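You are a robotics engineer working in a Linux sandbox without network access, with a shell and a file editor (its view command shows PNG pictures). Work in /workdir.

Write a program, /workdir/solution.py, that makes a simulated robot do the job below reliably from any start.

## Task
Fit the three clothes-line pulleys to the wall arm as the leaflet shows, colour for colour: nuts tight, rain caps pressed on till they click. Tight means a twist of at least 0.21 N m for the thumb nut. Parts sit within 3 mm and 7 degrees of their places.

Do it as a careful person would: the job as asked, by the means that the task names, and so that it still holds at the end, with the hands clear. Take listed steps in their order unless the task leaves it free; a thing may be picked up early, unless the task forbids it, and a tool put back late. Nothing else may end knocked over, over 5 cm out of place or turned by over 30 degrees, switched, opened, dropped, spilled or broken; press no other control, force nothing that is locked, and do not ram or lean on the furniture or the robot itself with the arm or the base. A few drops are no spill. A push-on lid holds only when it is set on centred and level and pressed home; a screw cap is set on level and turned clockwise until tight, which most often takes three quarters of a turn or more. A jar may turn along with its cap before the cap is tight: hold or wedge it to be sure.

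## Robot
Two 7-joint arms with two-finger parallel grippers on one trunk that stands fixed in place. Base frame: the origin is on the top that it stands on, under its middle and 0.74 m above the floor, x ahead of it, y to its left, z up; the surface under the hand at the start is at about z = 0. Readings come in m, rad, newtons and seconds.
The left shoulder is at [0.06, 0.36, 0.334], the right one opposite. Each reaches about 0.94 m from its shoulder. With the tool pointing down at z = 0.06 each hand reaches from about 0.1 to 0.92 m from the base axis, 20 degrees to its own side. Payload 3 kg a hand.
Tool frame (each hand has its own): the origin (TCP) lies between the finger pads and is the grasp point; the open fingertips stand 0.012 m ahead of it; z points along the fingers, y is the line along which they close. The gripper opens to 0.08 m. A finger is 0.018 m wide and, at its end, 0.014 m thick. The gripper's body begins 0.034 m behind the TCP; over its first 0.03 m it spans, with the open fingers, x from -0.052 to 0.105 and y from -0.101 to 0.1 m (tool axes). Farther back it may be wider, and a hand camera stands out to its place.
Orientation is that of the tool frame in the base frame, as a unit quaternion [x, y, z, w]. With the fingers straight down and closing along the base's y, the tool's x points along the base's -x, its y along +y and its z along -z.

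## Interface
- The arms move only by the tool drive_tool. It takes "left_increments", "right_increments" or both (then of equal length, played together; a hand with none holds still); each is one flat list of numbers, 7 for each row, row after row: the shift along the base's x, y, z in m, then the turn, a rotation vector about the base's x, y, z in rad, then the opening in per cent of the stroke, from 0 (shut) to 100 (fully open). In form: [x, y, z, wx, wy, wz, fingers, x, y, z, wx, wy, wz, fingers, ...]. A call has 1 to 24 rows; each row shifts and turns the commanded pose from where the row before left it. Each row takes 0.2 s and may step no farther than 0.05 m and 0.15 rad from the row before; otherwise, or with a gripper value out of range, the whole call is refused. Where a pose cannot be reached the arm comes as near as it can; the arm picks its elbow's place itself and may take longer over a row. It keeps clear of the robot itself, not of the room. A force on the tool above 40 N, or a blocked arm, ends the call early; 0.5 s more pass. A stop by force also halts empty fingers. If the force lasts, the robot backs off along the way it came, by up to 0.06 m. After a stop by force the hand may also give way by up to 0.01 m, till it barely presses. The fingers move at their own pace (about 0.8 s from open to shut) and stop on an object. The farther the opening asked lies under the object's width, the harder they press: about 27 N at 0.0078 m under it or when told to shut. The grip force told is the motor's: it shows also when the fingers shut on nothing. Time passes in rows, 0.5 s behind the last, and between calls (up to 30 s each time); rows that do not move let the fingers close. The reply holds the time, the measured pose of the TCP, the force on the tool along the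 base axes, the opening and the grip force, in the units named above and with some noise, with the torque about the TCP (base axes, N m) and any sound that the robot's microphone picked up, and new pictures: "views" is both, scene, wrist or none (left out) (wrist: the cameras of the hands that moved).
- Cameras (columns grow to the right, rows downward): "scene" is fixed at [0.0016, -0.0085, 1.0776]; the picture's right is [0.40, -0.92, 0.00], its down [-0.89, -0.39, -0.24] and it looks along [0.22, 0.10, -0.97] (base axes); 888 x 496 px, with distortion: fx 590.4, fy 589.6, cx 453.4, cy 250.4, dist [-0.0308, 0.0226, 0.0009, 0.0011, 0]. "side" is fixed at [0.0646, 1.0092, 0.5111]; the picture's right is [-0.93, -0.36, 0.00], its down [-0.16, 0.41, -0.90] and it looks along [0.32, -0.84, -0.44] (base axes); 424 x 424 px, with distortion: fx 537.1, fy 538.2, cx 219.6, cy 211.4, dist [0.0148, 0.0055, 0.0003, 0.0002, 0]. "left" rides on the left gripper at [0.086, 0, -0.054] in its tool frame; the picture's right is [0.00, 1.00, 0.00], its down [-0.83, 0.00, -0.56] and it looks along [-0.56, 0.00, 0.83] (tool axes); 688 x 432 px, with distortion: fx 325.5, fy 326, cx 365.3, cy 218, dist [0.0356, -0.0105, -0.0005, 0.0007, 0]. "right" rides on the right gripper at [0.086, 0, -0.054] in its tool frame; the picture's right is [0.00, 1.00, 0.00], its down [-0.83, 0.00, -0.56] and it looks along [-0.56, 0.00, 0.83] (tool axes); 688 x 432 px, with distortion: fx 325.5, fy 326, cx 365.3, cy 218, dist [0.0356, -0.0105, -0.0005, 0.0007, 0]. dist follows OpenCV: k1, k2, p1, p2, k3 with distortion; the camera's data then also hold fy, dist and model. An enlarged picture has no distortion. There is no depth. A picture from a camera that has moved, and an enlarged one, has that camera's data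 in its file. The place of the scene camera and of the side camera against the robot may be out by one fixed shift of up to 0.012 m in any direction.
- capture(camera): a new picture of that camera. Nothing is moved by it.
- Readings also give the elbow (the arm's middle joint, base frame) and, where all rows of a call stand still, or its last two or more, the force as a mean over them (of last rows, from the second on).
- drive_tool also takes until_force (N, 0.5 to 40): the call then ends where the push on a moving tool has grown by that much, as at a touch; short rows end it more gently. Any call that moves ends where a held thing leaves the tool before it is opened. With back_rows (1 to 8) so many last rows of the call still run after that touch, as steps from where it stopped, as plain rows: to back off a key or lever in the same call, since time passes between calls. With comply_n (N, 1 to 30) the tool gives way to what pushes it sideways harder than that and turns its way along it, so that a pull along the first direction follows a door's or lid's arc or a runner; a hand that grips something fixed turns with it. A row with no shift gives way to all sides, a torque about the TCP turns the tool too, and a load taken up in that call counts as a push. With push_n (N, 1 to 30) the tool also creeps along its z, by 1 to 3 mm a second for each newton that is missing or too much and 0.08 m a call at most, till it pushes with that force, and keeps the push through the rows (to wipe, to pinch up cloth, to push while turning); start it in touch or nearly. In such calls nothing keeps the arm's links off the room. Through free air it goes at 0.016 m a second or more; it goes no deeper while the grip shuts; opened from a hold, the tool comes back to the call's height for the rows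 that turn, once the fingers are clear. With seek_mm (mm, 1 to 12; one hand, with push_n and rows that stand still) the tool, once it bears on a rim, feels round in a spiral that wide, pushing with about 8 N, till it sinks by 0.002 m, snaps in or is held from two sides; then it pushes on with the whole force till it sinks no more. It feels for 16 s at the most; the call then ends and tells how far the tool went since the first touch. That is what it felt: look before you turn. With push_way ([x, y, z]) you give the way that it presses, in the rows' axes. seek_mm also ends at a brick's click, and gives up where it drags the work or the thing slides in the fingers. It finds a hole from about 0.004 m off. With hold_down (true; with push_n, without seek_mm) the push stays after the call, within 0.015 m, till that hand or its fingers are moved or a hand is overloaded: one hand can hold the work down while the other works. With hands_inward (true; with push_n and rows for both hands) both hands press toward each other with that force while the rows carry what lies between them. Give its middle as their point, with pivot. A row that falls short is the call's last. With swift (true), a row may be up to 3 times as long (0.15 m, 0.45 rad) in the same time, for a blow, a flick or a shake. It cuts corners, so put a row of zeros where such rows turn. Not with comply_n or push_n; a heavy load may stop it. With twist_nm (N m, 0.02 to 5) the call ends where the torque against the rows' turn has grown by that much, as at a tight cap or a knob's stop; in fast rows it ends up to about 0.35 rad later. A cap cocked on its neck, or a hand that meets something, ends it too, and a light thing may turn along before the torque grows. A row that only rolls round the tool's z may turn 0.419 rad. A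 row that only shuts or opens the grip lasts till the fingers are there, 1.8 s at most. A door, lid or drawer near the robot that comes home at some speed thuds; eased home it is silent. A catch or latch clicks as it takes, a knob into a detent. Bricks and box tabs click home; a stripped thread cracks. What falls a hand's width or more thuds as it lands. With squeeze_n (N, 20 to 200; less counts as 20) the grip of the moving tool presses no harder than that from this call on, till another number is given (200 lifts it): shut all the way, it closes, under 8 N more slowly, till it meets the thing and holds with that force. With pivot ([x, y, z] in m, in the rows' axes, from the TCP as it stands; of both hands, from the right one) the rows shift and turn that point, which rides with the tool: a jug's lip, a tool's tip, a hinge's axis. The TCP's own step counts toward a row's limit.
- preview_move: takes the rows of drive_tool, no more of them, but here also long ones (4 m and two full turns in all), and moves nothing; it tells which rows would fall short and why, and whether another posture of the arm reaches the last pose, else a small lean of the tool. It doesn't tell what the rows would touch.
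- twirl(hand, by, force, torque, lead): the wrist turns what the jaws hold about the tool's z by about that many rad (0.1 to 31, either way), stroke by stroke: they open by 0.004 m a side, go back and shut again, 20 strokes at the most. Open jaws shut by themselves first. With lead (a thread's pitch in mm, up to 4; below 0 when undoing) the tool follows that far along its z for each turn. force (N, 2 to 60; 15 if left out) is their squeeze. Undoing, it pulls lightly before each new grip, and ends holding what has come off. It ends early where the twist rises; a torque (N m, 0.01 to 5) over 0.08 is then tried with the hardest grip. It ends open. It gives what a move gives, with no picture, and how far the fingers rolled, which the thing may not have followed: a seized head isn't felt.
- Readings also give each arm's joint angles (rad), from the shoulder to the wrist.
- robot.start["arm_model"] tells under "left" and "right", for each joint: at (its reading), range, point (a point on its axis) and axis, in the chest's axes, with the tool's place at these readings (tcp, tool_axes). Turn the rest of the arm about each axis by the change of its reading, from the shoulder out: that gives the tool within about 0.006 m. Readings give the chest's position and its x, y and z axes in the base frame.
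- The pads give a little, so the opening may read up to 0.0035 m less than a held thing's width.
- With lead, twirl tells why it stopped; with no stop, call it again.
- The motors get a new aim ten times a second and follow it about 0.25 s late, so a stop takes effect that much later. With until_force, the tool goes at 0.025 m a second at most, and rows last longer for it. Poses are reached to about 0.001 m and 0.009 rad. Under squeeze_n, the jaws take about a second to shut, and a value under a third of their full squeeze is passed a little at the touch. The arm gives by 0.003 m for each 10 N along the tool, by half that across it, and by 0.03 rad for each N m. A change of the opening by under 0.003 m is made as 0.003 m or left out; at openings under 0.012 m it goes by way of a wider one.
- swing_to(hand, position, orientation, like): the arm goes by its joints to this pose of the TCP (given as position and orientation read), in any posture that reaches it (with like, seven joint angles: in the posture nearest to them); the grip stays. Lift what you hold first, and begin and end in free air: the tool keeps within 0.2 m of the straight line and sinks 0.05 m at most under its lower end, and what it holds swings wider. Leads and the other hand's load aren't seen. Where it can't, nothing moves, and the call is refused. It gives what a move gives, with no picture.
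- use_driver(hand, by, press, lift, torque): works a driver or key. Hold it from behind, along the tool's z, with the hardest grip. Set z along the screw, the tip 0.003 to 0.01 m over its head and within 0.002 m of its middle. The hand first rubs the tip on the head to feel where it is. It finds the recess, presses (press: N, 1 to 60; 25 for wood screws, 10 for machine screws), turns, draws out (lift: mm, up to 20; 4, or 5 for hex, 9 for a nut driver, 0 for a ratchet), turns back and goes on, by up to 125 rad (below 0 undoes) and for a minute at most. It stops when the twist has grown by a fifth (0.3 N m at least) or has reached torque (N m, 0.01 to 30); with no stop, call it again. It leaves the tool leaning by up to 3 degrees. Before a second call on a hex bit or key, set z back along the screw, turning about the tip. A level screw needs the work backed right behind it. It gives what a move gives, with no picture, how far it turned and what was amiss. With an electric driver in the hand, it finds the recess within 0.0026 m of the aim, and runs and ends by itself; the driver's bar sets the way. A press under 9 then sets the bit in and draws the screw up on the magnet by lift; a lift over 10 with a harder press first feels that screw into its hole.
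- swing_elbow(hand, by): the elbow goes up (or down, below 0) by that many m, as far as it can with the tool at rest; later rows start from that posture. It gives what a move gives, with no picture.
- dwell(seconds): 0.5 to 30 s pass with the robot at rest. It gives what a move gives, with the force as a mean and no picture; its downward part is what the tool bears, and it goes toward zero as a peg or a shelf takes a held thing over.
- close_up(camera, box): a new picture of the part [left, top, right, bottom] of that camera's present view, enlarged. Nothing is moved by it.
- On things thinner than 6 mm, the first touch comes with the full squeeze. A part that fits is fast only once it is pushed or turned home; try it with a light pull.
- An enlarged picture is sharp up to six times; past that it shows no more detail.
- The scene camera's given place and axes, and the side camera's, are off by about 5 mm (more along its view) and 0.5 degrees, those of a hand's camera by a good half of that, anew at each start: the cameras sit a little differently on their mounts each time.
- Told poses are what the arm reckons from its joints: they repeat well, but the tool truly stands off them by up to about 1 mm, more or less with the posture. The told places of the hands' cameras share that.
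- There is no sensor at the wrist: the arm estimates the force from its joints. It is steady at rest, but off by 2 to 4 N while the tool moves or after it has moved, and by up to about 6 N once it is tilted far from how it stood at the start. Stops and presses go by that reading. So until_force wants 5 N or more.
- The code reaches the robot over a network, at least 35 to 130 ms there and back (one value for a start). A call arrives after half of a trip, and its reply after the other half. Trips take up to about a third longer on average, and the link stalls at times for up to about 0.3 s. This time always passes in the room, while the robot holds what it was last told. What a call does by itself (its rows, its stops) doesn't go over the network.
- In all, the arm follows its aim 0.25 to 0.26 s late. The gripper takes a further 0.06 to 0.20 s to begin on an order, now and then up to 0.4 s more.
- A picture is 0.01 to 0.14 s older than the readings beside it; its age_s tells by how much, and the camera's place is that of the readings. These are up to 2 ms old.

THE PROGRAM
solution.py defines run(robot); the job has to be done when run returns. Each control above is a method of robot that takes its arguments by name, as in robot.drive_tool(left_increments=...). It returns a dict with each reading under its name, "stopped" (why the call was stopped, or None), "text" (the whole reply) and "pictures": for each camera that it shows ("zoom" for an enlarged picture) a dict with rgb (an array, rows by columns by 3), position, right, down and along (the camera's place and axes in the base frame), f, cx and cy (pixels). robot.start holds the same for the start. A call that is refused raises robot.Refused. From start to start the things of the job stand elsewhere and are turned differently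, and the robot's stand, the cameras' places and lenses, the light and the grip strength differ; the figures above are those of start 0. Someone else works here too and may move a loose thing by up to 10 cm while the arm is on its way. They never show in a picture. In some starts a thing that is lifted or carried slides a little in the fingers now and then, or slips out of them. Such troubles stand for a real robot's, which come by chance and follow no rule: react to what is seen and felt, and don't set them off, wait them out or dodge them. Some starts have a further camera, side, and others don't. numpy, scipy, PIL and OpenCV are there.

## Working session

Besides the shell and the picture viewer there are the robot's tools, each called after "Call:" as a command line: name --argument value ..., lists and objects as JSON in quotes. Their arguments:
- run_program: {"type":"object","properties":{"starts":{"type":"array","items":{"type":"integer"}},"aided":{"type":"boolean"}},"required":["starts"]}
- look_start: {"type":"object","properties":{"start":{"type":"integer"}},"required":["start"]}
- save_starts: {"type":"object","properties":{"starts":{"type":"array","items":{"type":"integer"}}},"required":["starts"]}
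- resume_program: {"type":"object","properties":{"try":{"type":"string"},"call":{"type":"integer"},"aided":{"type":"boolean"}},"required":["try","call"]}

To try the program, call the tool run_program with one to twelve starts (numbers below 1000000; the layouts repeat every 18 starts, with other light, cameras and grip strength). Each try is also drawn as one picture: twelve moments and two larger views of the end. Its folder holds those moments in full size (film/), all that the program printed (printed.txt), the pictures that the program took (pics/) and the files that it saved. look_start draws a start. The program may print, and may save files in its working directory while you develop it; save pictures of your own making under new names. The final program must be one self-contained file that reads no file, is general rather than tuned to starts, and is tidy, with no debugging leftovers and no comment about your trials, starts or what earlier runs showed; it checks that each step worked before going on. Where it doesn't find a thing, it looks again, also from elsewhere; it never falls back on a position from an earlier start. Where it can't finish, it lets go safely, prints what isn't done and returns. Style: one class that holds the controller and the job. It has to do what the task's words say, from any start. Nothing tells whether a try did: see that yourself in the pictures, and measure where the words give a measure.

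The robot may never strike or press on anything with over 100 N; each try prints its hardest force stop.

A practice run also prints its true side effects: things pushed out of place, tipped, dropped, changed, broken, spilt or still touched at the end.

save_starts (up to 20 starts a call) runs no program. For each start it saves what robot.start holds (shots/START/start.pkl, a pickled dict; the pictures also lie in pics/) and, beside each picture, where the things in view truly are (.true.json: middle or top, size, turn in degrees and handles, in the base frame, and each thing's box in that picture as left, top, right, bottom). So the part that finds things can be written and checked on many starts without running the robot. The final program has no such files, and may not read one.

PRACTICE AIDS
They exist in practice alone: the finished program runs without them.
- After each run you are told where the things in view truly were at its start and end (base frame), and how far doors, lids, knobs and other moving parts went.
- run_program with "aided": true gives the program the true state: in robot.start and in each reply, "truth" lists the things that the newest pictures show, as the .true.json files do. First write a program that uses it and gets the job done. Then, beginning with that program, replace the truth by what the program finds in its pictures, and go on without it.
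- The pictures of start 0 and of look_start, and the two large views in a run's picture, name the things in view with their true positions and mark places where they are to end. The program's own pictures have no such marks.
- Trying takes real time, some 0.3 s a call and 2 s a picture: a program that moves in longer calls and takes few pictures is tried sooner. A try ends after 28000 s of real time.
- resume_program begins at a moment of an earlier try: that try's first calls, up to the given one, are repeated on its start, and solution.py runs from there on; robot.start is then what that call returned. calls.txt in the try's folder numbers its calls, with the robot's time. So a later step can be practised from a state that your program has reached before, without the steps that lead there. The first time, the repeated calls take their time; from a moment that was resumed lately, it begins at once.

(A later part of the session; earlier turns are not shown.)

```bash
        return invert(self.tool[hand]) @ pose

    def line_up(self, hand, kind, stud, held):
        """Holds the part just over the stud, by sight. Gives its pose in the hand and the
        hand's pose that would have its foot on the table."""
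        hover = STUD_TOP + 0.018
        goal = shifted(self.plan_put(hand, kind, stud, held, self.cloud())[1], (hover - kind.lowered) * UP)
        self.travel(hand, goal)
        for _ in range(5):
            self.check_hold(hand, kind)
            ends = [(x, y, BEAM_TOP) for x in (-0.04, 0.04) for y in (-0.02, 0.02)]
            close = self.look(hand, np.vstack([carry(self.tool[hand] @ held, kind.skin), carry(self.on_stud(stud, 0), ends)]))
            held = self.measure_held(close, hand, kind, held)
            part = self.tool[hand] @ held
            arm = self.measure_arm([self.look(hand), close], [(kind.shape, part)])
            place = self.on_stud(stud, 0, arm)
            yaw = yaw_of(part) + (wrap(yaw_of(place) - yaw_of(part), np.pi) if kind is GUARD else 0)
            axes = spin(2, yaw - yaw_of(part)) @ turned(np.cross(part[:3, 2], UP)) @ part[:3, :3]
            base = frame(place[:3, 3], axes) @ invert(held)
            goal = shifted(base, hover * UP)
            error = invert(self.tool[hand]) @ goal
            if np.linalg.norm(error[:3, 3]) < 3 * MM and np.linalg.norm(rotvec(error[:3, :3])) < 0.04:
                break
            self.move_to(hand, goal)
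        return held, base

    def put(self, plan):
        hand, kind, held = plan.hand, plan.part.kind, plan.held
        for _ in range(4):
            held, base = self.line_up(hand, kind, plan.stud, held)
            self.move_to(hand, shifted(base, (STUD_TOP + 4 * MM) * UP))
            self.feel_down(hand, shifted(base, (kind.lowered - 1.5 * MM) * UP), 9)
            self.check_hold(hand, kind)
            foot = self.tool[hand][2, 3] - base[2, 3]
            if foot < (kind.seat + 2.5 * MM if kind is GUARD else STUD_TOP - 2.5 * MM):
                break
        else:
            raise Mishap("the %s won't go onto its stud" % kind.name)
        clicked = "snap" in self.heard
        if kind is CAP and not clicked:
            self.feel_down(hand, shifted(base, (kind.seat - 0.008) * UP), 28, step=MM)
            clicked = "snap" in self.heard
        self.let_go(hand)
        return clicked

    def let_go(self, hand):
        """Takes the load off the hand, opens it a little and draws it up."""
        push = self.readings[hand + "_contact_force"][2]
        if push > 5:
            self.drive(hand, [shifted(self.tool[hand], push * 0.3 * MM * UP)])
        self.set_fingers(hand, self.gap(hand) + 0.01)
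        self.drive(hand, straight(self.tool[hand], raised(self.tool[hand]), 0.02))

    def height_on_stud(self, hand, kind, stud):
        """How high the foot of a part is seen on a stud; None if it isn't on it."""
        self.set_fingers(hand, OPEN)
        ends = [(x, y, z) for x in (-0.04, 0.04) for y in (-0.03, 0.03) for z in (BEAM_TOP, STUD_TOP)]
        close = self.look(hand, carry(self.on_stud(stud, 0), ends))
        arm = self.measure_arm([self.look(hand), close], [(kind.shape, self.on_stud(stud, kind.lowered))])
        span = (STUD_TOP - kind.mouth - kind.seat) / 2
        poses = [self.on_stud(stud, kind.seat + span, arm) @ flat(0, 0, 0, yaw) for yaw in ((0, 0.17, 0.35) if kind is NUT else (0,))]
        pose, share = locate(kind.shape, poses, [close], (MM, MM, span + 2 * MM), 0.8 * MM,
                             [MM, MM, 3 * MM, 0.01, 0.01, 0.1], [(self.assembly(), arm)])
        x, y, z = (invert(self.on_stud(stud, 0, arm)) @ pose)[:3, 3]
        return z if share > 0.4 and np.hypot(x, y) < 3 * MM else None

    # ------------------------------------------------------------ making it fast

    def press(self, hand, kind, stud, force):
        """Presses a part down with the fingertips, beside the stud."""
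        gap = 0.0 if kind is CAP else 0.009 if kind is BUSH else 0.024
        top = self.on_stud(stud, kind.seat + kind.skin[:, 2].max())[:3, 3]
        cloud = self.cloud()
        cloud = cloud[np.linalg.norm(cloud[:, :2] - top[:2], axis=1) > 0.03]
        options = []
        for lean in np.radians([0, 10, 20, 30]):
            poses = [pose_at(top, (-9 * MM * np.sign(lean), 0, 0.012), yaw, lean) for yaw in np.radians(np.arange(0, 360, 15))]
            cost, pose = easiest(hand, poses, gap, cloud)
            options.append((cost + 2 * lean, pose))
        home = min(options, key=lambda option: option[0])[1]
        self.opening[hand] = gap
        self.travel(hand, raised(home))
        self.feel_down(hand, shifted(home, -2 * MM * UP), 6, step=4 * MM)
        self.feel_down(hand, shifted(home, -0.014 * UP), force, step=1.5 * MM)
        clicked = "snap" in self.heard
        self.drive(hand, straight(self.tool[hand], raised(self.tool[hand]), 0.02))
        return clicked

    def screw_down(self, hand, stud, foot):
        """Turns a nut clockwise, stroke by stroke, till it is tight."""
        centre = self.on_stud(stud, 0)[:2, 3]
        yaws = np.arange(-2.6, 2.61, 0.1) - 0.8 * SIDE[hand]
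        bearing, radius = to_polar(hand, flat(*centre))[:2]

        def at(yaw, foot):
            return from_polar(hand, (bearing, radius, foot + NUT.grip + PAD[2], yaw, 0))

        yaws = [yaw for yaw in yaws if joint_room(hand, at(yaw, foot)) > 0.2]
        first, last = max(yaws), min(yaws)
        self.opening[hand] = NUT.width + 0.012
        self.travel(hand, raised(at(first, foot)))
        self.feel_down(hand, at(first, foot), 8, step=4 * MM)
        for _ in range(14):
            self.set_fingers(hand, 0, squeeze_n=200)
            self.check_hold(hand, NUT)
            path = [at(yaw, max(NUT.seat, foot - (first - yaw) * PITCH / (2 * np.pi))) for yaw in np.linspace(first, last, 23)[1:]]
            stopped = self.drive(hand, path, rest=2, twist_nm=0.3)
            foot = max(NUT.seat, foot - (first - to_polar(hand, self.tool[hand])[3]) * PITCH / (2 * np.pi))
            self.set_fingers(hand, NUT.width + 0.012)
            if stopped and foot < NUT.seat + 1.5 * MM:
                break
            now = to_polar(hand, self.tool[hand])[3]
            self.move(hand, [at(yaw, foot) for yaw in np.linspace(now, first, int((first - now) / 0.35) + 2)[1:]])
        self.drive(hand, straight(self.tool[hand], raised(self.tool[hand]), 0.02))
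        return bool(stopped)

    def make_fast(self, hand, kind, stud, fast):
        """Gets a part that was let go on a stud all the way home. Tells whether it is on the stud."""
        for attempt in range(5):
            foot = self.height_on_stud(hand, kind, stud)
            if foot is None:
                return False
            if fast and foot < kind.seat + 1.5 * MM:
                self.stacks[stud].append((kind, kind.seat))
                return True
            if kind is NUT:
                fast = self.screw_down(hand, stud, foot)
            else:
                fast = self.press(hand, kind, stud, 30) or fast or attempt > 0
        raise Stuck("the %s won't go home" % kind.name)

    # ------------------------------------------------------------ the steps

    def search_for(self, kind):
        for hand in SIDE:
            for x, y in OUTLOOKS[hand]:
                self.scan(hand, x, y)

    def do_step(self, kind):
        for _ in range(12):
            studs = [stud for stud, stack in enumerate(self.stacks) if len(stack) == STEPS.index(kind)]
            if not studs:
                return
            plan = self.choose(kind, studs)
            if plan is None:
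                raise Stuck("no %s can be found and reached" % kind.name)
            try:
                self.pick(plan)
                clicked = self.put(plan)
            except Mishap as mishap:
                print(mishap)
                self.let_go(plan.hand)
                self.opening[plan.hand] = OPEN
                self.search_for(kind)
                continue
            if not self.make_fast(plan.hand, kind, plan.stud, clicked or kind not in (NUT, CAP)):
                self.search_for(kind)
        raise Stuck("too many attempts with the %ss" % kind.name)

    def run(self):
        try:
            self.survey()
            for kind in STEPS:
                self.do_step(kind)
            print("All three pulleys are fitted.")
        except (Stuck, Mishap, self.robot.Refused) as reason:
            print("Not finished:", reason)
            self.let_go(self.working)
        self.park(self.working)


def run(robot):
    PulleyFitter(robot).run()
E
python3 - <<'E'
s=open('/workdir/src/b_models.py').read()
s=s.replace("STEPS = [BUSH, PULLEY, GUARD, NUT, CAP]\n","STEPS = [BUSH, PULLEY, GUARD, NUT, CAP]\nPITCH = 1.25 * MM\nWALL_ARM_SKIN, TRAY_SKIN, TRAY_HALF = skin(WALL_ARM), skin(TRAY), (0.141, 0.09)\n")
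s=s.replace("\n\ndef read_plan",'''SHEET_SKIN = on_sheet(np.linspace(-215, 215, 30), np.linspace(0, 308, 22)[:, None]).reshape(-1, 3)


def colour_of(view, kind, pose):
    """A pulley's colour, from its upper face; other parts are all alike."""
    if kind is not PULLEY:
        return None
    face = carry(pose, spin(2, np.arange(24) * np.pi / 12) @ (0.019, 0, 0.018))
    pixels = project(view, face[in_sight(view, face)] if in_sight(view, face).any() else face)
    return COLOURS[np.median(sample(view.rgb, pixels[None])[0], 0).argmax()]


def read_plan''',1)
s=s.replace("def make_kind(","class Kind(Bag):\n    __eq__, __hash__ = object.__eq__, object.__hash__\n\n\ndef make_kind(").replace("return Bag(name=name","return Kind(name=name")
open('/workdir/src/b_models.py','w').write(s)
E
cat > dev/hook.py <<'E'


# ======== dev hook (not part of the final program) ========
import pickle as _pk, time as _tm, traceback as _tb
np.set_printoptions(precision=2, suppress=True, linewidth=200)
_LOG = []
_SELF = []
def _log(*a):
    if _LOG: print(*a, file=_LOG[0]); _LOG[0].flush()
def _p6(T): return np.r_[T[:3, 3] * 1000, np.degrees(rotvec(T[:3, :3]))].round(1)
def _fmt(x):
    if isinstance(x, np.ndarray) and x.shape == (4, 4): return str(_p6(x))
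    if isinstance(x, Kind): return x.name
    if isinstance(x, Bag) and hasattr(x, 'grasp'): return 'plan(%s %s %s stud %d polar %s)' % (x.hand, x.part.kind.name, x.part.colour, x.stud, (to_polar(x.hand, x.grasp) * [57.3, 1000, 1000, 57.3, 57.3]).round())
    if isinstance(x, Bag): return '.'
    if isinstance(x, (list, tuple)): return '(' + ', '.join(map(_fmt, x[:6])) + ')'
    if isinstance(x, float): return '%.4f' % x
    return str(x)[:90]
class _Proxy:
    def __init__(s, r):
        s.r = r; s.start = r.start; s.Refused = r.Refused; s.n = 0; s.truth = None
        s.f = None if getattr(r, 'replay', 0) else open('rec.pkl', 'wb'); s.save('start', {}, r.start)
    def save(s, name, kw, rep):
        if s.f:
            d = dict(rep); d['pictures'] = {k: {a: (b if a != 'rgb' else cv2.imencode('.jpg', b, [1, 97, cv2.IMWRITE_JPEG_SAMPLING_FACTOR, cv2.IMWRITE_JPEG_SAMPLING_FACTOR_444])[1] if False else None) for a, b in v.items()} for k, v in rep.get('pictures', {}).items()}
            _pk.dump((s.n, name, kw, d), s.f); s.f.flush()
    def __getattr__(s, name):
        def call(**kw):
            try: rep = getattr(s.r, name)(**kw)
            except s.Refused as e:
                s.n += 1; _log('   #%d REFUSED' % s.n, name, e); raise
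            s.n += 1; s.save(name, kw, rep)
            if rep.get('truth'): s.truth = rep['truth']
            if name == 'drive_tool':
                h = 'left' if 'left_increments' in kw else 'right'; inc = np.reshape(kw[h + '_increments'], (-1, 7))
                _log('   #%d t%.0f %s n%d d%s w%.2f g%.0f' % (s.n, rep['time'], h[0], len(inc), (inc[:, :3].sum(0) * 1000).round(1), inc[:, 5].sum(), inc[-1, 6]), {k: v for k, v in kw.items() if 'incr' not in k} or '',
                     '->', (np.array(rep[h + '_position']) * 1000).round(1), 'F', rep[h + '_contact_force'], 'Tz', rep[h + '_wrist_torque'][2], 'gap %.1f' % (rep[h + '_finger_gap'] * 1000), rep[h + '_gripper_force'],
                     (rep['stopped'] or '')[:110], [l for l in rep['text'].splitlines() if l.startswith('heard')] or '')
            elif name == 'preview_move': _log('   #%d preview' % s.n, rep['text'][:200])
            else: _log('   #%d' % s.n, name, kw.get('box', ''), (rep.get('stopped') or '')[:200])
            return rep
        return call
def _wrap(name):
    f = getattr(PulleyFitter, name)
    def g(self, *a, **k):
        _log('>', name, _fmt(a)); r = f(self, *a, **k)
        if r is not None: _log('<', name, _fmt(r))
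        if name == 'scan': _log('  loose', [(p.kind.name.split()[-1], p.colour or '', *(p.pose[:3, 3] * 1000).round().astype(int).tolist(), int(np.degrees(tilt_of(p.pose)))) for p in self.loose])
        return r
    setattr(PulleyFitter, name, g)
for _n in dir(PulleyFitter):
    if _n in 'find_arm read_leaflet calibrate scan choose pick put line_up measure_held height_on_stud press screw_down make_fast search_for do_step let_go restage tighten twist_now'.split(): _wrap(_n)
_locate0 = locate
def locate(shape, poses, views, half, step, *a, **k):
    r = _locate0(shape, poses, views, half, step, *a, **k)
    import sys
    who = sys._getframe(1).f_code.co_name
    if who != 'candidates':
        _log('     locate', who, _p6(r[0]), 'share %.2f' % r[1])
        if _SELF and hasattr(_SELF[0], 'shown'): _SELF[0].shown(who, shape, r, views, a, k)
    return r
def run(robot):
    _LOG[:] = [open(getattr(robot, 'logname', None) if getattr(robot, 'replay', 0) else 'log.txt', 'w')]
    p = _Proxy(robot); _SELF[:] = [robot] if getattr(robot, 'replay', 0) else []
    f = PulleyFitter(p)
    try: globals().get('experiment', PulleyFitter.run)(f)
    except Exception:
        _log(_tb.format_exc()); print(_tb.format_exc()[-600:])
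E
sed -i "s/getattr(r, 'replay', 0)/'replay' in type(r).__dict__/; s/getattr(robot, 'replay', 0)/'replay' in type(robot).__dict__/g" dev/hook.py
cat > dev/build.sh <<'E'
#!/bin/bash
# usage: build.sh [final | experiment.py]
cd /workdir
cat src/a_core.py src/b_models.py src/c_arms.py src/d_job.py > solution.py
if [ "$1" != final ]; then cat dev/hook.py $1 >> solution.py; fi
python3 -c "import solution" && wc -l solution.py
E
chmod +x dev/build.sh; dev/build.sh
cat > dev/plan_test.py <<'E'
import sys,time,pickle;sys.path.insert(0,'/workdir')
import solution as S
from solution import *
from lay import things
class R:
    Refused=Exception
    def preview_move(s,**k): return {'text':'ok'}
for s in range(18):
    r=R();r.start=pickle.load(open(f'../shots/{s}/start.pkl','rb'));f=PulleyFitter(r);T=things(s);f.park=lambda h:None;f.reaches=lambda h,p:True
    a=[t for t in T if t['name']=='wall arm'][0];f.arm=flat(*a['centre'][:2],0,np.radians(a['yaw']))@flat(.025,0);f.colours=['green','red','blue']
    f.leaflet=flat(a['centre'][0]+.17,a['centre'][1],0,0)
    for t in T:
        for k in STEPS:
            if k.name in t['name']: f.loose.append(Bag(kind=k,pose=flat(*t['centre'][:2],.004,np.radians(t['yaw'])),colour=t['name'].split()[0] if k is PULLEY else None))
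    for k,o in((BUSH,.052),(NUT,0)):
        P=sorted([p.pose[:3,3] for p in f.loose if p.kind is k],key=lambda p:p[0]);d=P[-1]-P[0]
        f.trays.append(flat(*np.mean(P,0)[:2],0,np.arctan2(d[1],d[0]))@flat(0,o if k is BUSH else .007))
    t=time.time();o=[]
    for k in STEPS:
        for i in range(3):
            studs=[j for j in range(3) if len(f.stacks[j])==STEPS.index(k)];p=f.choose(k,studs)
            if p is None: o.append(k.name[-4:]+' NONE');f.loose=[q for q in f.loose if q.kind is not k];[f.stacks[j].append((k,k.seat)) for j in studs];break
            c,put=f.plan_put(p.hand,k,p.stud,p.held,f.cloud());pol=to_polar(p.hand,p.grasp)
            o.append('%s%d:%d/%d/%d(%.1f,%.1f)'%(p.hand[0],p.stud,round(np.degrees(pol[4])),np.degrees(pol[3]),np.degrees(to_polar(p.hand,put)[3]),strain(p.hand,p.grasp,min(.08,k.width+.012),f.cloud()),c))
            f.loose=[q for q in f.loose if q is not p.part];f.stacks[p.stud].append((k,k.seat))
        o.append('|')
    print(s,' '.join(o),round(time.time()-t))
E
cd dev; time python3 plan_test.py
```

```text
1180 solution.py
0 l0:30/4/-22(0.7,0.6) l1:30/46/-21(0.8,0.5) l2:40/40/3(1.1,0.4) | l2:10/1/-11(0.6,0.5) l0:20/22/-7(0.5,0.5) l1:30/-8/-7(0.7,0.3) | r0:0/51/-62(0.7,0.7) r1:0/41/-58(0.8,0.6) r2:10/27/-52(0.8,0.6) | r0:0/-2/27(0.6,0.3) r1:0/18/31(0.8,0.3) r2:20/4/37(0.8,0.3) | r0:0/49/-2(0.7,0.4) r1:20/41/1(0.7,0.4) r2:35/27/7(0.7,0.5) | 32
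1 l0:30/3/-22(0.7,0.6) l1:30/45/-22(0.8,0.5) l2:40/23/3(1.1,0.4) | l2:20/14/-11(0.6,0.4) l0:20/21/-7(0.6,0.5) l1:30/-12/-7(0.8,0.3) | r0:0/54/-65(0.7,0.7) r1:0/45/-61(0.7,0.6) r2:10/32/-56(0.8,0.6) | r0:0/0/24(0.6,0.3) r1:0/-6/28(0.7,0.3) r2:20/11/33(0.8,0.3) | r0:0/52/-5(0.6,0.4) r1:10/46/-1(0.8,0.5) r2:35/34/3(0.7,0.5) | 28
2 l0:30/2/-21(0.7,0.6) l1:30/43/-21(0.8,0.5) l2:40/21/4(0.9,0.4) | l2:10/14/-10(0.6,0.5) l0:20/5/-6(0.5,0.5) l1:30/-11/-6(0.7,0.3) | r0:0/57/-64(0.7,0.7) r1:0/49/-59(0.7,0.6) r2:10/37/-53(0.9,0.6) | r0:0/4/25(0.6,0.3) r1:0/-2/30(0.7,0.3) r2:20/16/36(0.7,0.3) | r0:0/56/-4(0.6,0.4) r1:0/50/0(1.0,0.4) r2:35/41/6(0.7,0.5) | 28
3 l0:30/4/-22(0.7,0.6) l1:30/46/-21(0.8,0.5) l2:40/25/3(1.0,0.4) | l2:10/1/-11(0.6,0.5) l0:20/22/-7(0.5,0.5) l1:30/-8/-6(0.7,0.3) | r0:0/58/-65(0.7,0.7) r1:0/50/-61(0.8,0.6) r2:20/37/-55(0.8,0.5) | r0:0/4/24(0.6,0.3) r1:0/-1/28(0.7,0.3) r2:20/-12/34(0.8,0.3) | r0:0/57/-5(0.6,0.4) r1:10/51/-1(0.8,0.5) r2:35/42/4(0.8,0.5) | 32
4 l0:0/20/-5(0.6,1.1) l1:30/37/-9(0.9,0.5) l2:40/-18/12(1.3,0.4) | l0:0/21/-5(0.6,0.7) l2:20/18/-2(0.7,0.3) l1:40/27/49(1.0,0.3) | r0:0/69/-59(0.8,0.7) r1:10/63/-53(1.0,0.6) r2:40/51/-44(0.9,0.6) | r0:0/-11/30(0.6,0.3) r1:20/14/36(0.7,0.3) r2:40/6/14(0.7,0.3) | r0:0/71/0(0.7,0.4) r1:30/70/-23(0.8,0.5) r2:45/52/0(1.1,0.5) | 28
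5 l0:30/-11/-21(0.7,0.7) l1:30/44/-18(0.9,0.6) r2:20/-108/-1(1.0,0.8) | l2:20/12/-7(0.7,0.4) l0:30/5/-21(0.5,0.5) l1:35/-15/-18(0.8,0.3) | r0:0/41/-70(0.7,0.7) r1:0/29/-66(0.8,0.6) r2:10/13/-61(0.8,0.6) | r0:0/-12/19(0.6,0.3) r1:10/4/23(0.8,0.3) r2:20/-12/27(0.8,0.3) | r0:0/39/4(0.8,0.4) r1:30/26/23(0.7,0.4) r2:40/7/-1(0.7,0.4) | 25
6 l0:30/2/-22(0.7,0.6) l1:30/42/-21(0.8,0.5) l2:40/18/3(1.1,0.4) | l2:10/11/-11(0.7,0.5) l0:20/19/-7(0.5,0.5) l1:30/-15/-6(0.7,0.3) | r0:0/55/-65(0.7,0.7) r1:0/46/-61(0.7,0.6) r2:0/34/-55(0.9,0.6) | r0:0/1/24(0.6,0.3) r1:0/-5/28(0.7,0.3) r2:20/12/34(0.7,0.3) | r0:0/52/-5(0.6,0.4) r1:0/46/-1(0.9,0.4) r2:30/36/34(0.7,0.5) | 28
7 l0:30/4/-17(0.7,0.7) l1:35/29/-16(0.9,0.5) l2:50/19/9(1.1,0.4) | l2:20/11/-5(0.7,0.4) l0:30/19/-17(0.5,0.4) l1:35/-17/-16(0.9,0.3) | r0:0/50/-69(0.7,0.7) r1:0/39/-65(0.8,0.6) r2:20/24/-60(0.8,0.6) | r0:0/-3/20(0.6,0.3) r1:10/16/23(0.7,0.3) r2:30/1/28(0.7,0.3) | r0:0/49/5(0.7,0.4) r1:20/40/-5(0.8,0.4) r2:40/24/0(0.7,0.4) | 26
8 l0:0/10/18(0.6,1.2) l1:30/53/-14(0.9,0.5) l2:40/19/9(1.1,0.4) | l0:10/26/3(0.6,0.6) l2:20/6/-5(0.6,0.4) l1:35/-3/-14(0.8,0.3) | r0:0/62/-61(0.7,0.7) r1:0/54/-56(0.8,0.6) r2:20/42/-49(0.9,0.5) | r0:0/9/28(0.6,0.3) r1:0/3/33(0.8,0.3) r2:30/-5/40(0.7,0.3) | r0:0/61/-1(0.6,0.4) r1:10/57/3(0.8,0.5) r2:40/50/10(0.8,0.4) | 28
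9 l0:30/9/-22(0.7,0.6) l1:30/52/-21(0.8,0.5) l2:40/33/3(1.1,0.4) | l2:10/21/-11(0.7,0.5) l0:20/11/-7(0.5,0.5) l1:35/-3/-21(0.7,0.3) | r0:0/59/-65(0.7,0.7) r1:0/51/-61(0.8,0.6) r2:20/39/-55(0.8,0.5) | r0:0/6/24(0.6,0.3) r1:0/0/28(0.7,0.3) r2:20/-10/34(0.8,0.3) | r0:0/58/-5(0.6,0.4) r1:0/53/-1(1.0,0.4) r2:35/44/4(0.8,0.5) | 27
10 l0:30/20/-18(0.7,0.6) l1:40/51/-7(1.0,0.4) r2:0/56/6(0.6,1.1) | l0:20/19/-3(0.6,0.5) l2:30/16/0(0.7,0.3) l1:45/-21/52(1.4,0.3) | r0:0/58/-65(0.8,0.7) r1:20/47/-60(0.8,0.5) r2:35/30/-53(0.8,0.6) | r0:0/6/24(0.7,0.3) r1:30/-1/28(0.7,0.3) r2:45/12/6(0.7,0.3) | r0:0/45/-5(1.0,0.4) r1:40/54/0(0.8,0.4) r2:50/26/6(2.0,0.5) | 32
11 l0:30/-9/-17(0.7,0.7) l1:35/16/-16(0.9,0.5) l2:50/23/9(1.1,0.4) | l2:20/14/-5(0.7,0.4) l0:30/6/-17(0.5,0.4) l1:35/-13/-16(0.8,0.3) | r0:0/50/-69(0.7,0.7) r1:0/39/-65(1.0,0.6) l2:0/-11/54(0.6,0.7) | r0:0/-2/20(0.7,0.3) r1:20/16/23(0.7,0.3) r2:35/0/28(0.7,0.3) | r0:0/50/5(0.9,0.4) r1:30/41/23(0.8,0.4) r2:45/23/0(0.8,0.4) | 23
12 l0:30/4/-26(0.7,0.6) l1:30/46/-25(0.8,0.5) l2:40/40/0(1.1,0.4) | l2:10/1/-14(0.6,0.5) l0:20/22/-11(0.5,0.5) l1:30/-8/-10(0.7,0.3) | r0:0/53/-66(0.7,0.7) r1:0/44/-62(0.7,0.6) r2:0/31/-57(0.9,0.6) | r0:0/0/23(0.6,0.3) r1:0/-8/27(0.7,0.3) r2:20/9/32(0.7,0.3) | r0:0/51/-6(0.6,0.4) r1:0/44/-2(0.9,0.4) r2:30/32/32(0.7,0.4) | 29
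13 l0:30/19/-23(0.7,0.6) l1:40/35/-10(0.9,0.4) r2:0/77/2(0.6,1.0) | l0:20/18/-8(0.6,0.5) l2:35/28/-1(0.7,0.3) l1:50/-25/49(1.9,0.3) | r0:0/54/-67(0.7,0.7) r1:0/43/-63(1.0,0.6) r2:20/27/-57(0.9,0.6) | r0:0/1/22(0.6,0.3) r1:20/-7/26(0.7,0.3) r2:35/6/32(0.7,0.3) | r0:0/54/7(0.8,0.4) r1:30/46/26(0.8,0.4) r2:45/32/2(0.8,0.5) | 25
14 l0:30/13/-23(0.7,0.6) l1:40/41/-10(0.9,0.4) r2:0/87/2(0.6,1.0) | l0:20/27/-8(0.6,0.5) l2:30/6/-1(0.7,0.3) l1:40/8/49(1.3,0.3) | r0:0/59/-67(0.8,0.7) r1:10/50/-63(0.9,0.6) l2:0/-5/58(0.6,0.6) | r0:0/7/22(0.7,0.3) r1:20/0/26(0.7,0.3) r2:40/-13/32(0.7,0.3) | r0:0/61/7(0.8,0.4) r1:30/56/26(0.9,0.4) r2:45/30/2(1.1,0.5) | 25
15 l0:30/1/-22(0.7,0.6) l1:30/42/-21(0.8,0.5) l2:40/18/3(1.1,0.4) | l2:10/-3/-11(0.7,0.5) l0:20/19/-7(0.5,0.5) l1:30/-15/-6(0.7,0.3) | r0:0/56/-65(0.7,0.7) r1:0/48/-61(0.7,0.6) r2:10/36/-55(0.8,0.6) | r0:0/2/24(0.6,0.3) r1:0/-4/28(0.7,0.3) r2:20/-14/34(0.7,0.3) | r0:0/54/-5(0.6,0.4) r1:0/48/-1(0.9,0.4) r2:30/38/34(0.8,0.5) | 27
16 l0:20/-22/-7(0.6,0.9) l1:30/49/-21(0.8,0.5) l2:40/29/3(1.0,0.4) | l2:10/19/-11(0.7,0.5) l0:20/9/-7(0.5,0.5) l1:30/-5/-6(0.7,0.3) | r0:0/55/-65(0.7,0.7) r1:0/46/-61(0.7,0.6) r2:0/34/-55(0.9,0.6) | r0:0/1/24(0.5,0.3) r1:0/-6/28(0.7,0.3) r2:20/12/34(0.7,0.3) | r0:0/52/-5(0.6,0.4) r1:0/46/-1(0.8,0.4) r2:30/36/34(0.7,0.5) | 32
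17 l0:20/18/-16(0.7,0.9) l1:40/29/28(0.9,0.4) l2:50/-10/-3(1.2,0.4) | l0:10/19/13(0.6,0.6) l2:30/10/-3(0.6,0.3) l1:40/-4/28(0.9,0.3) | r0:0/52/-72(0.7,0.7) r1:0/42/-69(0.8,0.6) r2:20/27/-65(0.8,0.6) | r0:0/0/17(0.6,0.3) r1:10/-9/20(0.7,0.3) r2:30/6/24(0.7,0.3) | r0:0/51/2(0.7,0.4) r1:20/44/-9(0.8,0.4) r2:40/30/-5(0.7,0.4) | 30
real	8m25.054s
user	8m25.178s
sys	0m0.116s
```

```bash
cd /workdir && ls && wc -l src/*.py dev/hook.py && cat dev/build.sh && cat src/a_core.py
```

```text
dev
pics
runs
shots
solution.py
src
start0
  382 src/a_core.py
   99 src/b_models.py
  102 src/c_arms.py
  529 src/d_job.py
   68 dev/hook.py
 1180 total
#!/bin/bash
# usage: build.sh [final | experiment.py]
cd /workdir
cat src/a_core.py src/b_models.py src/c_arms.py src/d_job.py > solution.py
if [ "$1" != final ]; then cat dev/hook.py $1 >> solution.py; fi
python3 -c "import solution" && wc -l solution.py
import functools
import itertools
from types import SimpleNamespace as Bag

import cv2
import numpy as np
from scipy.spatial.transform import Rotation

MM = 0.001
UP = np.array([0.0, 0.0, 1.0])


# ---------------------------------------------------------------- geometry

def unit(v):
    return v / (np.linalg.norm(v, axis=-1, keepdims=True) + 1e-12)


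def wrap(angle, period=2 * np.pi):
    return (angle + period / 2) % period - period / 2


def spin(axis, angle):
    """Rotation matrices about the x (0), y (1) or z (2) axis; angle may be an array."""
    angle = np.asarray(angle, float)
    i, j = (axis + 1) % 3, (axis + 2) % 3
    m = np.zeros(angle.shape + (3, 3))
    m[..., axis, axis] = 1
    m[..., i, i] = m[..., j, j] = np.cos(angle)
    m[..., j, i] = np.sin(angle)
    m[..., i, j] = -np.sin(angle)
    return m


def frame(position=(0, 0, 0), axes=np.eye(3)):
    pose = np.eye(4)
    pose[:3, :3], pose[:3, 3] = axes, position
    return pose


def flat(x, y, z=0.0, yaw=0.0):
    return frame((x, y, z), spin(2, yaw))


def invert(pose):
    return frame(-pose[:3, :3].T @ pose[:3, 3], pose[:3, :3].T)


def carry(pose, points):
    return np.asarray(points) @ pose[:3, :3].T + pose[:3, 3]


def shifted(pose, by):
    return frame(pose[:3, 3] + by, pose[:3, :3])


def levelled(pose, z=0.0):
    return flat(pose[0, 3], pose[1, 3], z, yaw_of(pose))


def rotvec(axes):
    return Rotation.from_matrix(axes).as_rotvec()


def turned(vector):
    return Rotation.from_rotvec(vector).as_matrix()


def yaw_of(pose):
    return np.arctan2(pose[1, 0], pose[0, 0])


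def tilt_of(pose):
    return np.arccos(np.clip(pose[2, 2], -1, 1))


def straight(start, goal, step, turn=0.1):
    """Poses on the straight way from start to goal."""
    way, twist = goal[:3, 3] - start[:3, 3], rotvec(goal[:3, :3] @ start[:3, :3].T)
    count = int(max(np.linalg.norm(way) / step, np.linalg.norm(twist) / turn)) + 1
    return [frame(start[:3, 3] + t * way, turned(t * twist) @ start[:3, :3]) for t in np.arange(1, count + 1) / count]


# ---------------------------------------------------------------- shapes

def make_shape(rings=(), lines=(), walls=(), boxes=(), step=1.5):
    """A model, given in mm: circles (x, radius, z) and lines (a, b[, step]) that show as
    edges, and the upright cylinders (x, radius, z0, z1) and boxes (low, high) it is made of."""
    points, tangents = [np.zeros((0, 3))], [np.zeros((0, 3))]
    for x, radius, z in rings:
        a = np.linspace(0, 2 * np.pi, int(np.clip(2 * np.pi * radius / step, 14, 64)), endpoint=False)
        points.append(np.c_[x + radius * np.cos(a), radius * np.sin(a), z + 0 * a])
        tangents.append(np.c_[-np.sin(a), np.cos(a), 0 * a])
    for a, b, *own in lines:
        a, b = np.array(a, float), np.array(b, float)
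        length = np.linalg.norm(b - a)
        count = max(2, int(length / (own[0] if own else step)))
        inset = min(1.5 / length, 0.35)
        points.append(a + np.linspace(inset, 1 - inset, count)[:, None] * (b - a))
        tangents.append(np.tile(unit(b - a), (count, 1)))
    return Bag(points=np.vstack(points) * MM, tangents=np.vstack(tangents),
               walls=np.reshape(walls, (-1, 4)) * MM, boxes=np.reshape(boxes, (-1, 2, 3)) * MM)


def rectangle(x0, x1, y0, y1, z, step=1.5):
    corners = [(x0, y0, z), (x1, y0, z), (x1, y1, z), (x0, y1, z)]
    return [(corners[i - 1], corners[i], step) for i in range(4)]


def join(pieces):
    """One shape made of upright (shape, x, z) pieces."""
    return Bag(points=np.vstack([s.points + (x, 0, z) for s, x, z in pieces]),
               tangents=np.vstack([s.tangents for s, _, _ in pieces]),
               walls=np.vstack([s.walls + (x, 0, z, z) for s, x, z in pieces]),
               boxes=np.vstack([s.boxes + (x, 0, z) for s, x, z in pieces]))


def outline(shape, eye):
    """Points and directions of the edges and silhouettes that a shape shows to an eye in its own frame."""
    points, tangents = [shape.points], [shape.tangents]
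    for x, radius, z0, z1 in shape.walls:
        away = np.array([eye[0] - x, eye[1]])
        reach = np.linalg.norm(away)
        if z1 - z0 < 6 * MM or reach < 2.5 * radius:
            continue
        z = np.arange(z0 + 1.5 * MM, z1 - 1.4 * MM, max(1.5 * MM, (z1 - z0) / 14))
        for side in (-1, 1):
            a = np.arctan2(away[1], away[0]) + side * np.arccos(radius / reach)
            points.append(np.c_[0 * z + x + radius * np.cos(a), 0 * z + radius * np.sin(a), z])
            tangents.append(np.tile(UP, (len(z), 1)))
    points, tangents = np.vstack(points), np.vstack(tangents)
    keep = ~blocked(shape, points, eye, -0.15 * MM)
    return points[keep], tangents[keep]


def distance(shape, points):
    """Signed distance from points in a shape's frame to its body."""
    best = np.full(points.shape[:-1], 1.0)
    outside = [np.stack([np.hypot(points[..., 0] - x, points[..., 1]) - radius,
                         np.abs(points[..., 2] - (z0 + z1) / 2) - (z1 - z0) / 2], -1)
               for x, radius, z0, z1 in shape.walls]
    outside += [np.abs(points - (low + high) / 2) - (high - low) / 2 for low, high in shape.boxes]
    for d in outside:
        best = np.minimum(best, np.linalg.norm(np.maximum(d, 0), axis=-1) + np.minimum(d.max(-1), 0))
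    return best


def skin(shape, step=5 * MM):
    """Points all over a shape's surface."""
    def spread(low, high):
        return np.linspace(low, high, int((high - low) / step) + 2)

    points = [np.stack(np.meshgrid(*map(spread, low, high)), -1).reshape(-1, 3) for low, high in shape.boxes]
    for x, radius, z0, z1 in shape.walls:
        for r, z in itertools.product(spread(0, radius), spread(z0, z1)):
            points.append(spin(2, spread(0, 2 * np.pi * r) / max(r, 1e-6)) @ (r, 0, z) + (x, 0, 0))
    points = np.vstack(points)
    return points[distance(shape, points) > -1e-5]


def blocked(shape, points, eye, grow):
    """Which points (in a shape's frame) the shape, grown by that much, hides from the eye."""
    way = eye - points
    way = np.where(np.abs(way) < 1e-9, 1e-9, way)
    hit = np.zeros(len(points), bool)
    for low, high in shape.boxes:
        a, b = (low - grow - points) / way, (high + grow - points) / way
        hit |= np.maximum(np.minimum(a, b).max(1), 0) < np.minimum(np.maximum(a, b).min(1), 1)
    for x, radius, z0, z1 in shape.walls:
        p = points[:, :2] - (x, 0)
        square = (way[:, :2] ** 2).sum(1)
        middle = -(p * way[:, :2]).sum(1) / square
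        half = np.sqrt(np.maximum(middle ** 2 - ((p ** 2).sum(1) - (radius + grow) ** 2) / square, 0))
        a, b = (z0 - grow - points[:, 2]) / way[:, 2], (z1 + grow - points[:, 2]) / way[:, 2]
        hit |= (np.max([np.minimum(a, b), middle - half, 0 * a], 0)
                < np.min([np.maximum(a, b), middle + half, 0 * a + 1], 0))
    return hit


FINGER_EDGES = [((6.2, 0.5, 12.2), (9.2, 9.6, 9.8)), ((8.4, 14.35, 10.3), (8.7, 14.4, -5.3)),
                ((8.95, 8.15, -5.25), (-8.9, 8.1, -5.35)), ((-8.8, 0.3, -4.9), (-8.95, 8.5, -5.05)),
                ((-9.15, 0.13, -4.95), (-9.05, 0.04, 1.45)), ((8.75, 0.2, -4.95), (9.0, 8.3, -5.15)),
                ((9.0, 15.55, -5.55), (9.75, 21.25, -15.2)), ((8.85, 8.0, -5.45), (10.2, 16.9, -20.9)),
                ((-9.15, 8.15, -5.65), (-9.7, 12.4, -13.1))]
FINGER_BOXES = [((-9, -0.5, -5.5), (9, 14.5, 12)), ((-10, 8, -13), (10, 20, -5)),
                ((-10.5, 12, -22), (10.5, 25, -13)), ((-10.5, 13, -34), (10.5, 27, -22))]


@functools.lru_cache(None)
def finger_shapes(gap):
    """The fingers at an opening: their edges as the hand's camera sees them, and their bodies."""
    def both(pairs):
        return [[(x, side * (y + gap / MM / 2), z) for x, y, z in pair] for pair in pairs for side in (-1, 1)]
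    return make_shape(lines=both(FINGER_EDGES), step=1.0), make_shape(boxes=np.sort(both(FINGER_BOXES), 1))


# ---------------------------------------------------------------- pictures

def make_view(picture, mount=np.eye(4), screens=()):
    """An undistorted picture with its camera, corrected by mount, and the (shape, pose) pairs
    that hide things in it."""
    u, _, vt = np.linalg.svd(np.array([picture["right"], picture["down"], picture["along"]]).T)
    lens = np.array([[picture["f"], 0, picture["cx"]], [0, picture.get("fy", picture["f"]), picture["cy"]], [0, 0, 1]])
    rgb = np.ascontiguousarray(picture["rgb"])
    if "dist" in picture:
        maps = cv2.initUndistortRectifyMap(lens, np.array(picture["dist"]), None, lens, rgb.shape[1::-1], cv2.CV_32FC1)
        rgb = cv2.remap(rgb, *maps, cv2.INTER_CUBIC, borderMode=cv2.BORDER_REPLICATE)
    return Bag(rgb=rgb, tone=cv2.GaussianBlur(np.sqrt(rgb.astype(np.float32) + 8) * 16, (0, 0), 0.7),
               pose=frame(picture["position"], u @ vt) @ mount, lens=lens, screens=list(screens), fields={})


def project(view, points):
    rays = (np.asarray(points) - view.pose[:3, 3]) @ view.pose[:3, :3] @ view.lens.T
    return rays[..., :2] / np.maximum(rays[..., 2:], 1e-3)


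def pixels_per_metre(view, points):
    return view.lens[0, 0] / np.linalg.norm(points - view.pose[:3, 3], axis=-1)


def sample(image, pixels):
    pixels = np.asarray(pixels, np.float32)
    return cv2.remap(image, pixels[..., 0], pixels[..., 1], cv2.INTER_LINEAR, borderMode=cv2.BORDER_REPLICATE)


def in_sight(view, points, others=()):
    pixels = project(view, points)
    seen = np.all((pixels > 3) & (pixels < np.array(view.rgb.shape[1::-1]) - 4), 1)
    for shape, pose in [*view.screens, *others]:
        back = invert(pose)
        seen &= ~blocked(shape, carry(back, points), carry(back, view.pose[:3, 3]), 0.6 * MM)
    return seen


def visible_outline(view, shape, pose, others=()):
    points, tangents = outline(shape, carry(invert(pose), view.pose[:3, 3]))
    keep = in_sight(view, carry(pose, points), others)
    return points[keep], tangents[keep]


def find_edges(view, points, tangents, reach):
    """Looks across each model edge, up to reach (m) away, for an edge in the picture that runs
    the same way. Gives its pixel, the normal, the pixels to a metre there and its strength."""
    pixels = project(view, points)
    along = unit(project(view, points + tangents * 1e-4) - pixels)
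    normals = along[:, ::-1] * (-1, 1)
    scale = pixels_per_metre(view, points)
    width = max(1.5, reach * np.median(scale))
    offsets = np.arange(-np.ceil(width) - 1, np.ceil(width) + 1.1, 0.5)
    spread = max(1.0, 0.5 * MM * np.median(scale))
    lanes = [sample(view.tone, (pixels + k * spread * along)[:, None] + offsets[:, None] * normals[:, None])
             for k in (-1, -0.5, 0, 0.5, 1)]
    profile = np.mean(lanes, 0)
    slope = np.linalg.norm(profile[:, 2:] - profile[:, :-2], axis=2)
    aside = np.linalg.norm(lanes[-1] - lanes[0], axis=2)[:, 2:-2] / (2 * spread)
    offsets, middle = offsets[2:-2], slope[:, 1:-1]
    peaks = (middle >= slope[:, 2:]) & (middle > slope[:, :-2]) & (aside < 0.6 * middle)
    merit = peaks * np.sqrt(middle) * np.exp(-0.5 * (offsets / width) ** 2)
    rows, best = np.arange(len(points)), merit.argmax(1)
    a, b, c = (slope[rows, best + k] for k in range(3))
    offset = offsets[best] + np.clip(0.25 * (a - c) / np.minimum(a - 2 * b + c, -1e-6), -0.5, 0.5)
    return pixels + offset[:, None] * normals, normals, scale, b * (merit.max(1) > 0)


def fit(shape, pose, views, freedom, reaches, others=()):
    """Moves a shape from pose till its edges lie on those in the views. freedom is how far it may
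    be off, along and about its own axes. Gives the pose and the share of its edges that were found,
    taken in the direction where it is least."""
    change, freedom = np.zeros(6), np.array(freedom, float)

    def at(change):
        return pose @ frame(change[:3], turned(change[3:]))

    for reach in reaches:
        marks = []
        for view in views:
            now = at(change)
            points, tangents = visible_outline(view, shape, now, others)
            if len(points):
                marks.append((view, points, *find_edges(view, carry(now, points), tangents @ now[:3, :3].T, reach)))
        if sum(len(mark[1]) for mark in marks) < 12:
            return pose, 0.0
        scale = np.concatenate([mark[4] for mark in marks])
        strength = np.concatenate([mark[5] for mark in marks])
        noise = np.hypot(0.25, 0.06 * MM * scale)

        def misses(change):
            now = at(change)
            return np.concatenate([((project(view, carry(now, points)) - found) * normals).sum(1)
                                   for view, points, found, normals, _, _ in marks])

        miss = misses(change)
        slopes = np.array([(misses(change + step) - miss) / 1e-5 for step in np.eye(6) * 1e-5]).T
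        step = np.zeros(6)
        for share_of_reach in (0.6, 0.4, 0.25, 0.15, 0.1):
            width = np.maximum(share_of_reach * reach * scale, 1.5 * noise)
            weight = np.clip(strength / 6 - 0.3, 0, 1) / (1 + ((miss + slopes @ step) / width) ** 2) ** 2 / width ** 2
            step = -np.linalg.solve(slopes.T @ (slopes * weight[:, None]) + np.diag(freedom ** -2),
                                    slopes.T @ (weight * miss) + change / freedom ** 2)
        change = change + step
    met = (np.abs(miss + slopes @ step) < 2.5 * noise) & (strength > 2.5)
    facing = (np.vstack([mark[3] for mark in marks]) @ spin(2, np.arange(6) * np.pi / 6)[:, 0, :2].T) ** 2
    return at(change), (met @ facing / (facing.sum(0) + 0.5)).min()


def edge_field(view, blur):
    """Twice the direction of each pixel's edge as a vector: near 1 long at a clear edge, else short."""
    if blur not in view.fields:
        gx, gy = (cv2.Sobel(view.tone, cv2.CV_32F, dx, 1 - dx, scale=0.125) for dx in (1, 0))
        xx, yy, xy = (gx * gx).sum(2), (gy * gy).sum(2), (gx * gy).sum(2)
        size = np.sqrt(xx + yy)
        crest = np.clip((size - cv2.GaussianBlur(size, (0, 0), 2.0)) / (0.25 * size + 0.7), 0, 1)
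        field = np.dstack([xx - yy, 2 * xy]) * (crest / (xx + yy + 6.0))[..., None]
        view.fields[blur] = cv2.GaussianBlur(field, (0, 0), blur) * np.float32(max(1.0, blur))
    return view.fields[blur]


def lattice(half, step):
    axes = [np.arange(-int(h / step), int(h / step) + 1) * step for h in half]
    return np.stack(np.meshgrid(*axes, indexing="ij"), -1).reshape(-1, len(half))


def match(view, field, points, tangents, shifts):
    """How well edges of the picture run along the model's, for each shift of the model."""
    t = unit(project(view, points + tangents * 1e-4) - project(view, points))
    wanted = np.float32([t[:, 1] ** 2 - t[:, 0] ** 2, -2 * t[:, 0] * t[:, 1]])
    into = view.pose[:3, :3] @ view.lens.T
    rays, moves = np.float32((points - view.pose[:3, 3]) @ into).T, np.float32(shifts @ into).T[..., None]
    scores = []
    for i in range(0, len(shifts), 2000):
        u, v, depth = (moves[k, i:i + 2000] + rays[k] for k in range(3))
        depth = np.maximum(depth, np.float32(1e-3))
        found = cv2.remap(field, u / depth, v / depth, cv2.INTER_LINEAR)
        scores.append(np.maximum(found[..., 0] * wanted[0] + found[..., 1] * wanted[1], 0).mean(1))
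    return np.concatenate(scores)


def search(shape, poses, view, half, step, others=(), keep=4):
    """Tries the poses at shifts of up to half along the base axes, and gives the best few
    that lie apart."""
    shifts = lattice(half, step)
    field = edge_field(view, max(0.7, round(0.45 * step * pixels_per_metre(view, poses[0][:3, 3]), 1)))
    places, scores, turns = [], [], []
    for pose in poses:
        eye = carry(invert(pose), view.pose[:3, 3])
        points, tangents = visible_outline(view, shape, pose, others) if max(half) < 0.03 else outline(shape, eye)
        if len(points) < 10:
            continue
        order = np.argsort(np.arange(len(points)) * 0.618034 % 1)
        points, tangents, tried = carry(pose, points[order]), tangents[order] @ pose[:3, :3].T, shifts
        if len(shifts) > 1500:
            tried = shifts[np.argpartition(-match(view, field, points[:28], tangents[:28], shifts), 700)[:700]]
        scores.append(match(view, field, points[:130], tangents[:130], tried))
        places.append(tried + pose[:3, 3])
        turns += [pose[:3, :3]] * len(tried)
    if not turns:
        return []
    places, scores, best = np.vstack(places), np.concatenate(scores), []
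    for _ in range(keep):
        i = scores.argmax()
        if scores[i] > 0:
            best.append(frame(places[i], turns[i]))
            scores[np.linalg.norm(places - places[i], axis=1) < max(2.1 * step, max(half) / 20)] = 0
    return best


def candidates(shape, poses, views, half, step, freedom, others=(), keep=4):
    """A coarse search in the first view, then a fine fit in all. Gives (pose, share) pairs, the best first."""
    reaches = [r for r in (5 * MM, 3 * MM, 2 * MM) if r < 1.6 * step] + [1.2 * MM, 0.7 * MM, 0.4 * MM, 0.3 * MM]
    found = [fit(shape, start, views, freedom, reaches, others) for start in search(shape, poses, views[0], half, step, others, keep)]
    if step > 2.5 * MM:
        found = [max(rough, locate(shape, [rough[0]], views, (1.5 * step, 1.5 * step, 0), MM, freedom, others, 2), key=share_of)
                 for rough in found]
    return sorted(found + [(poses[0], 0.0)], key=share_of, reverse=True)


def locate(*args, **options):
    return candidates(*args, **options)[0]


def share_of(found):
    return found[1]
```

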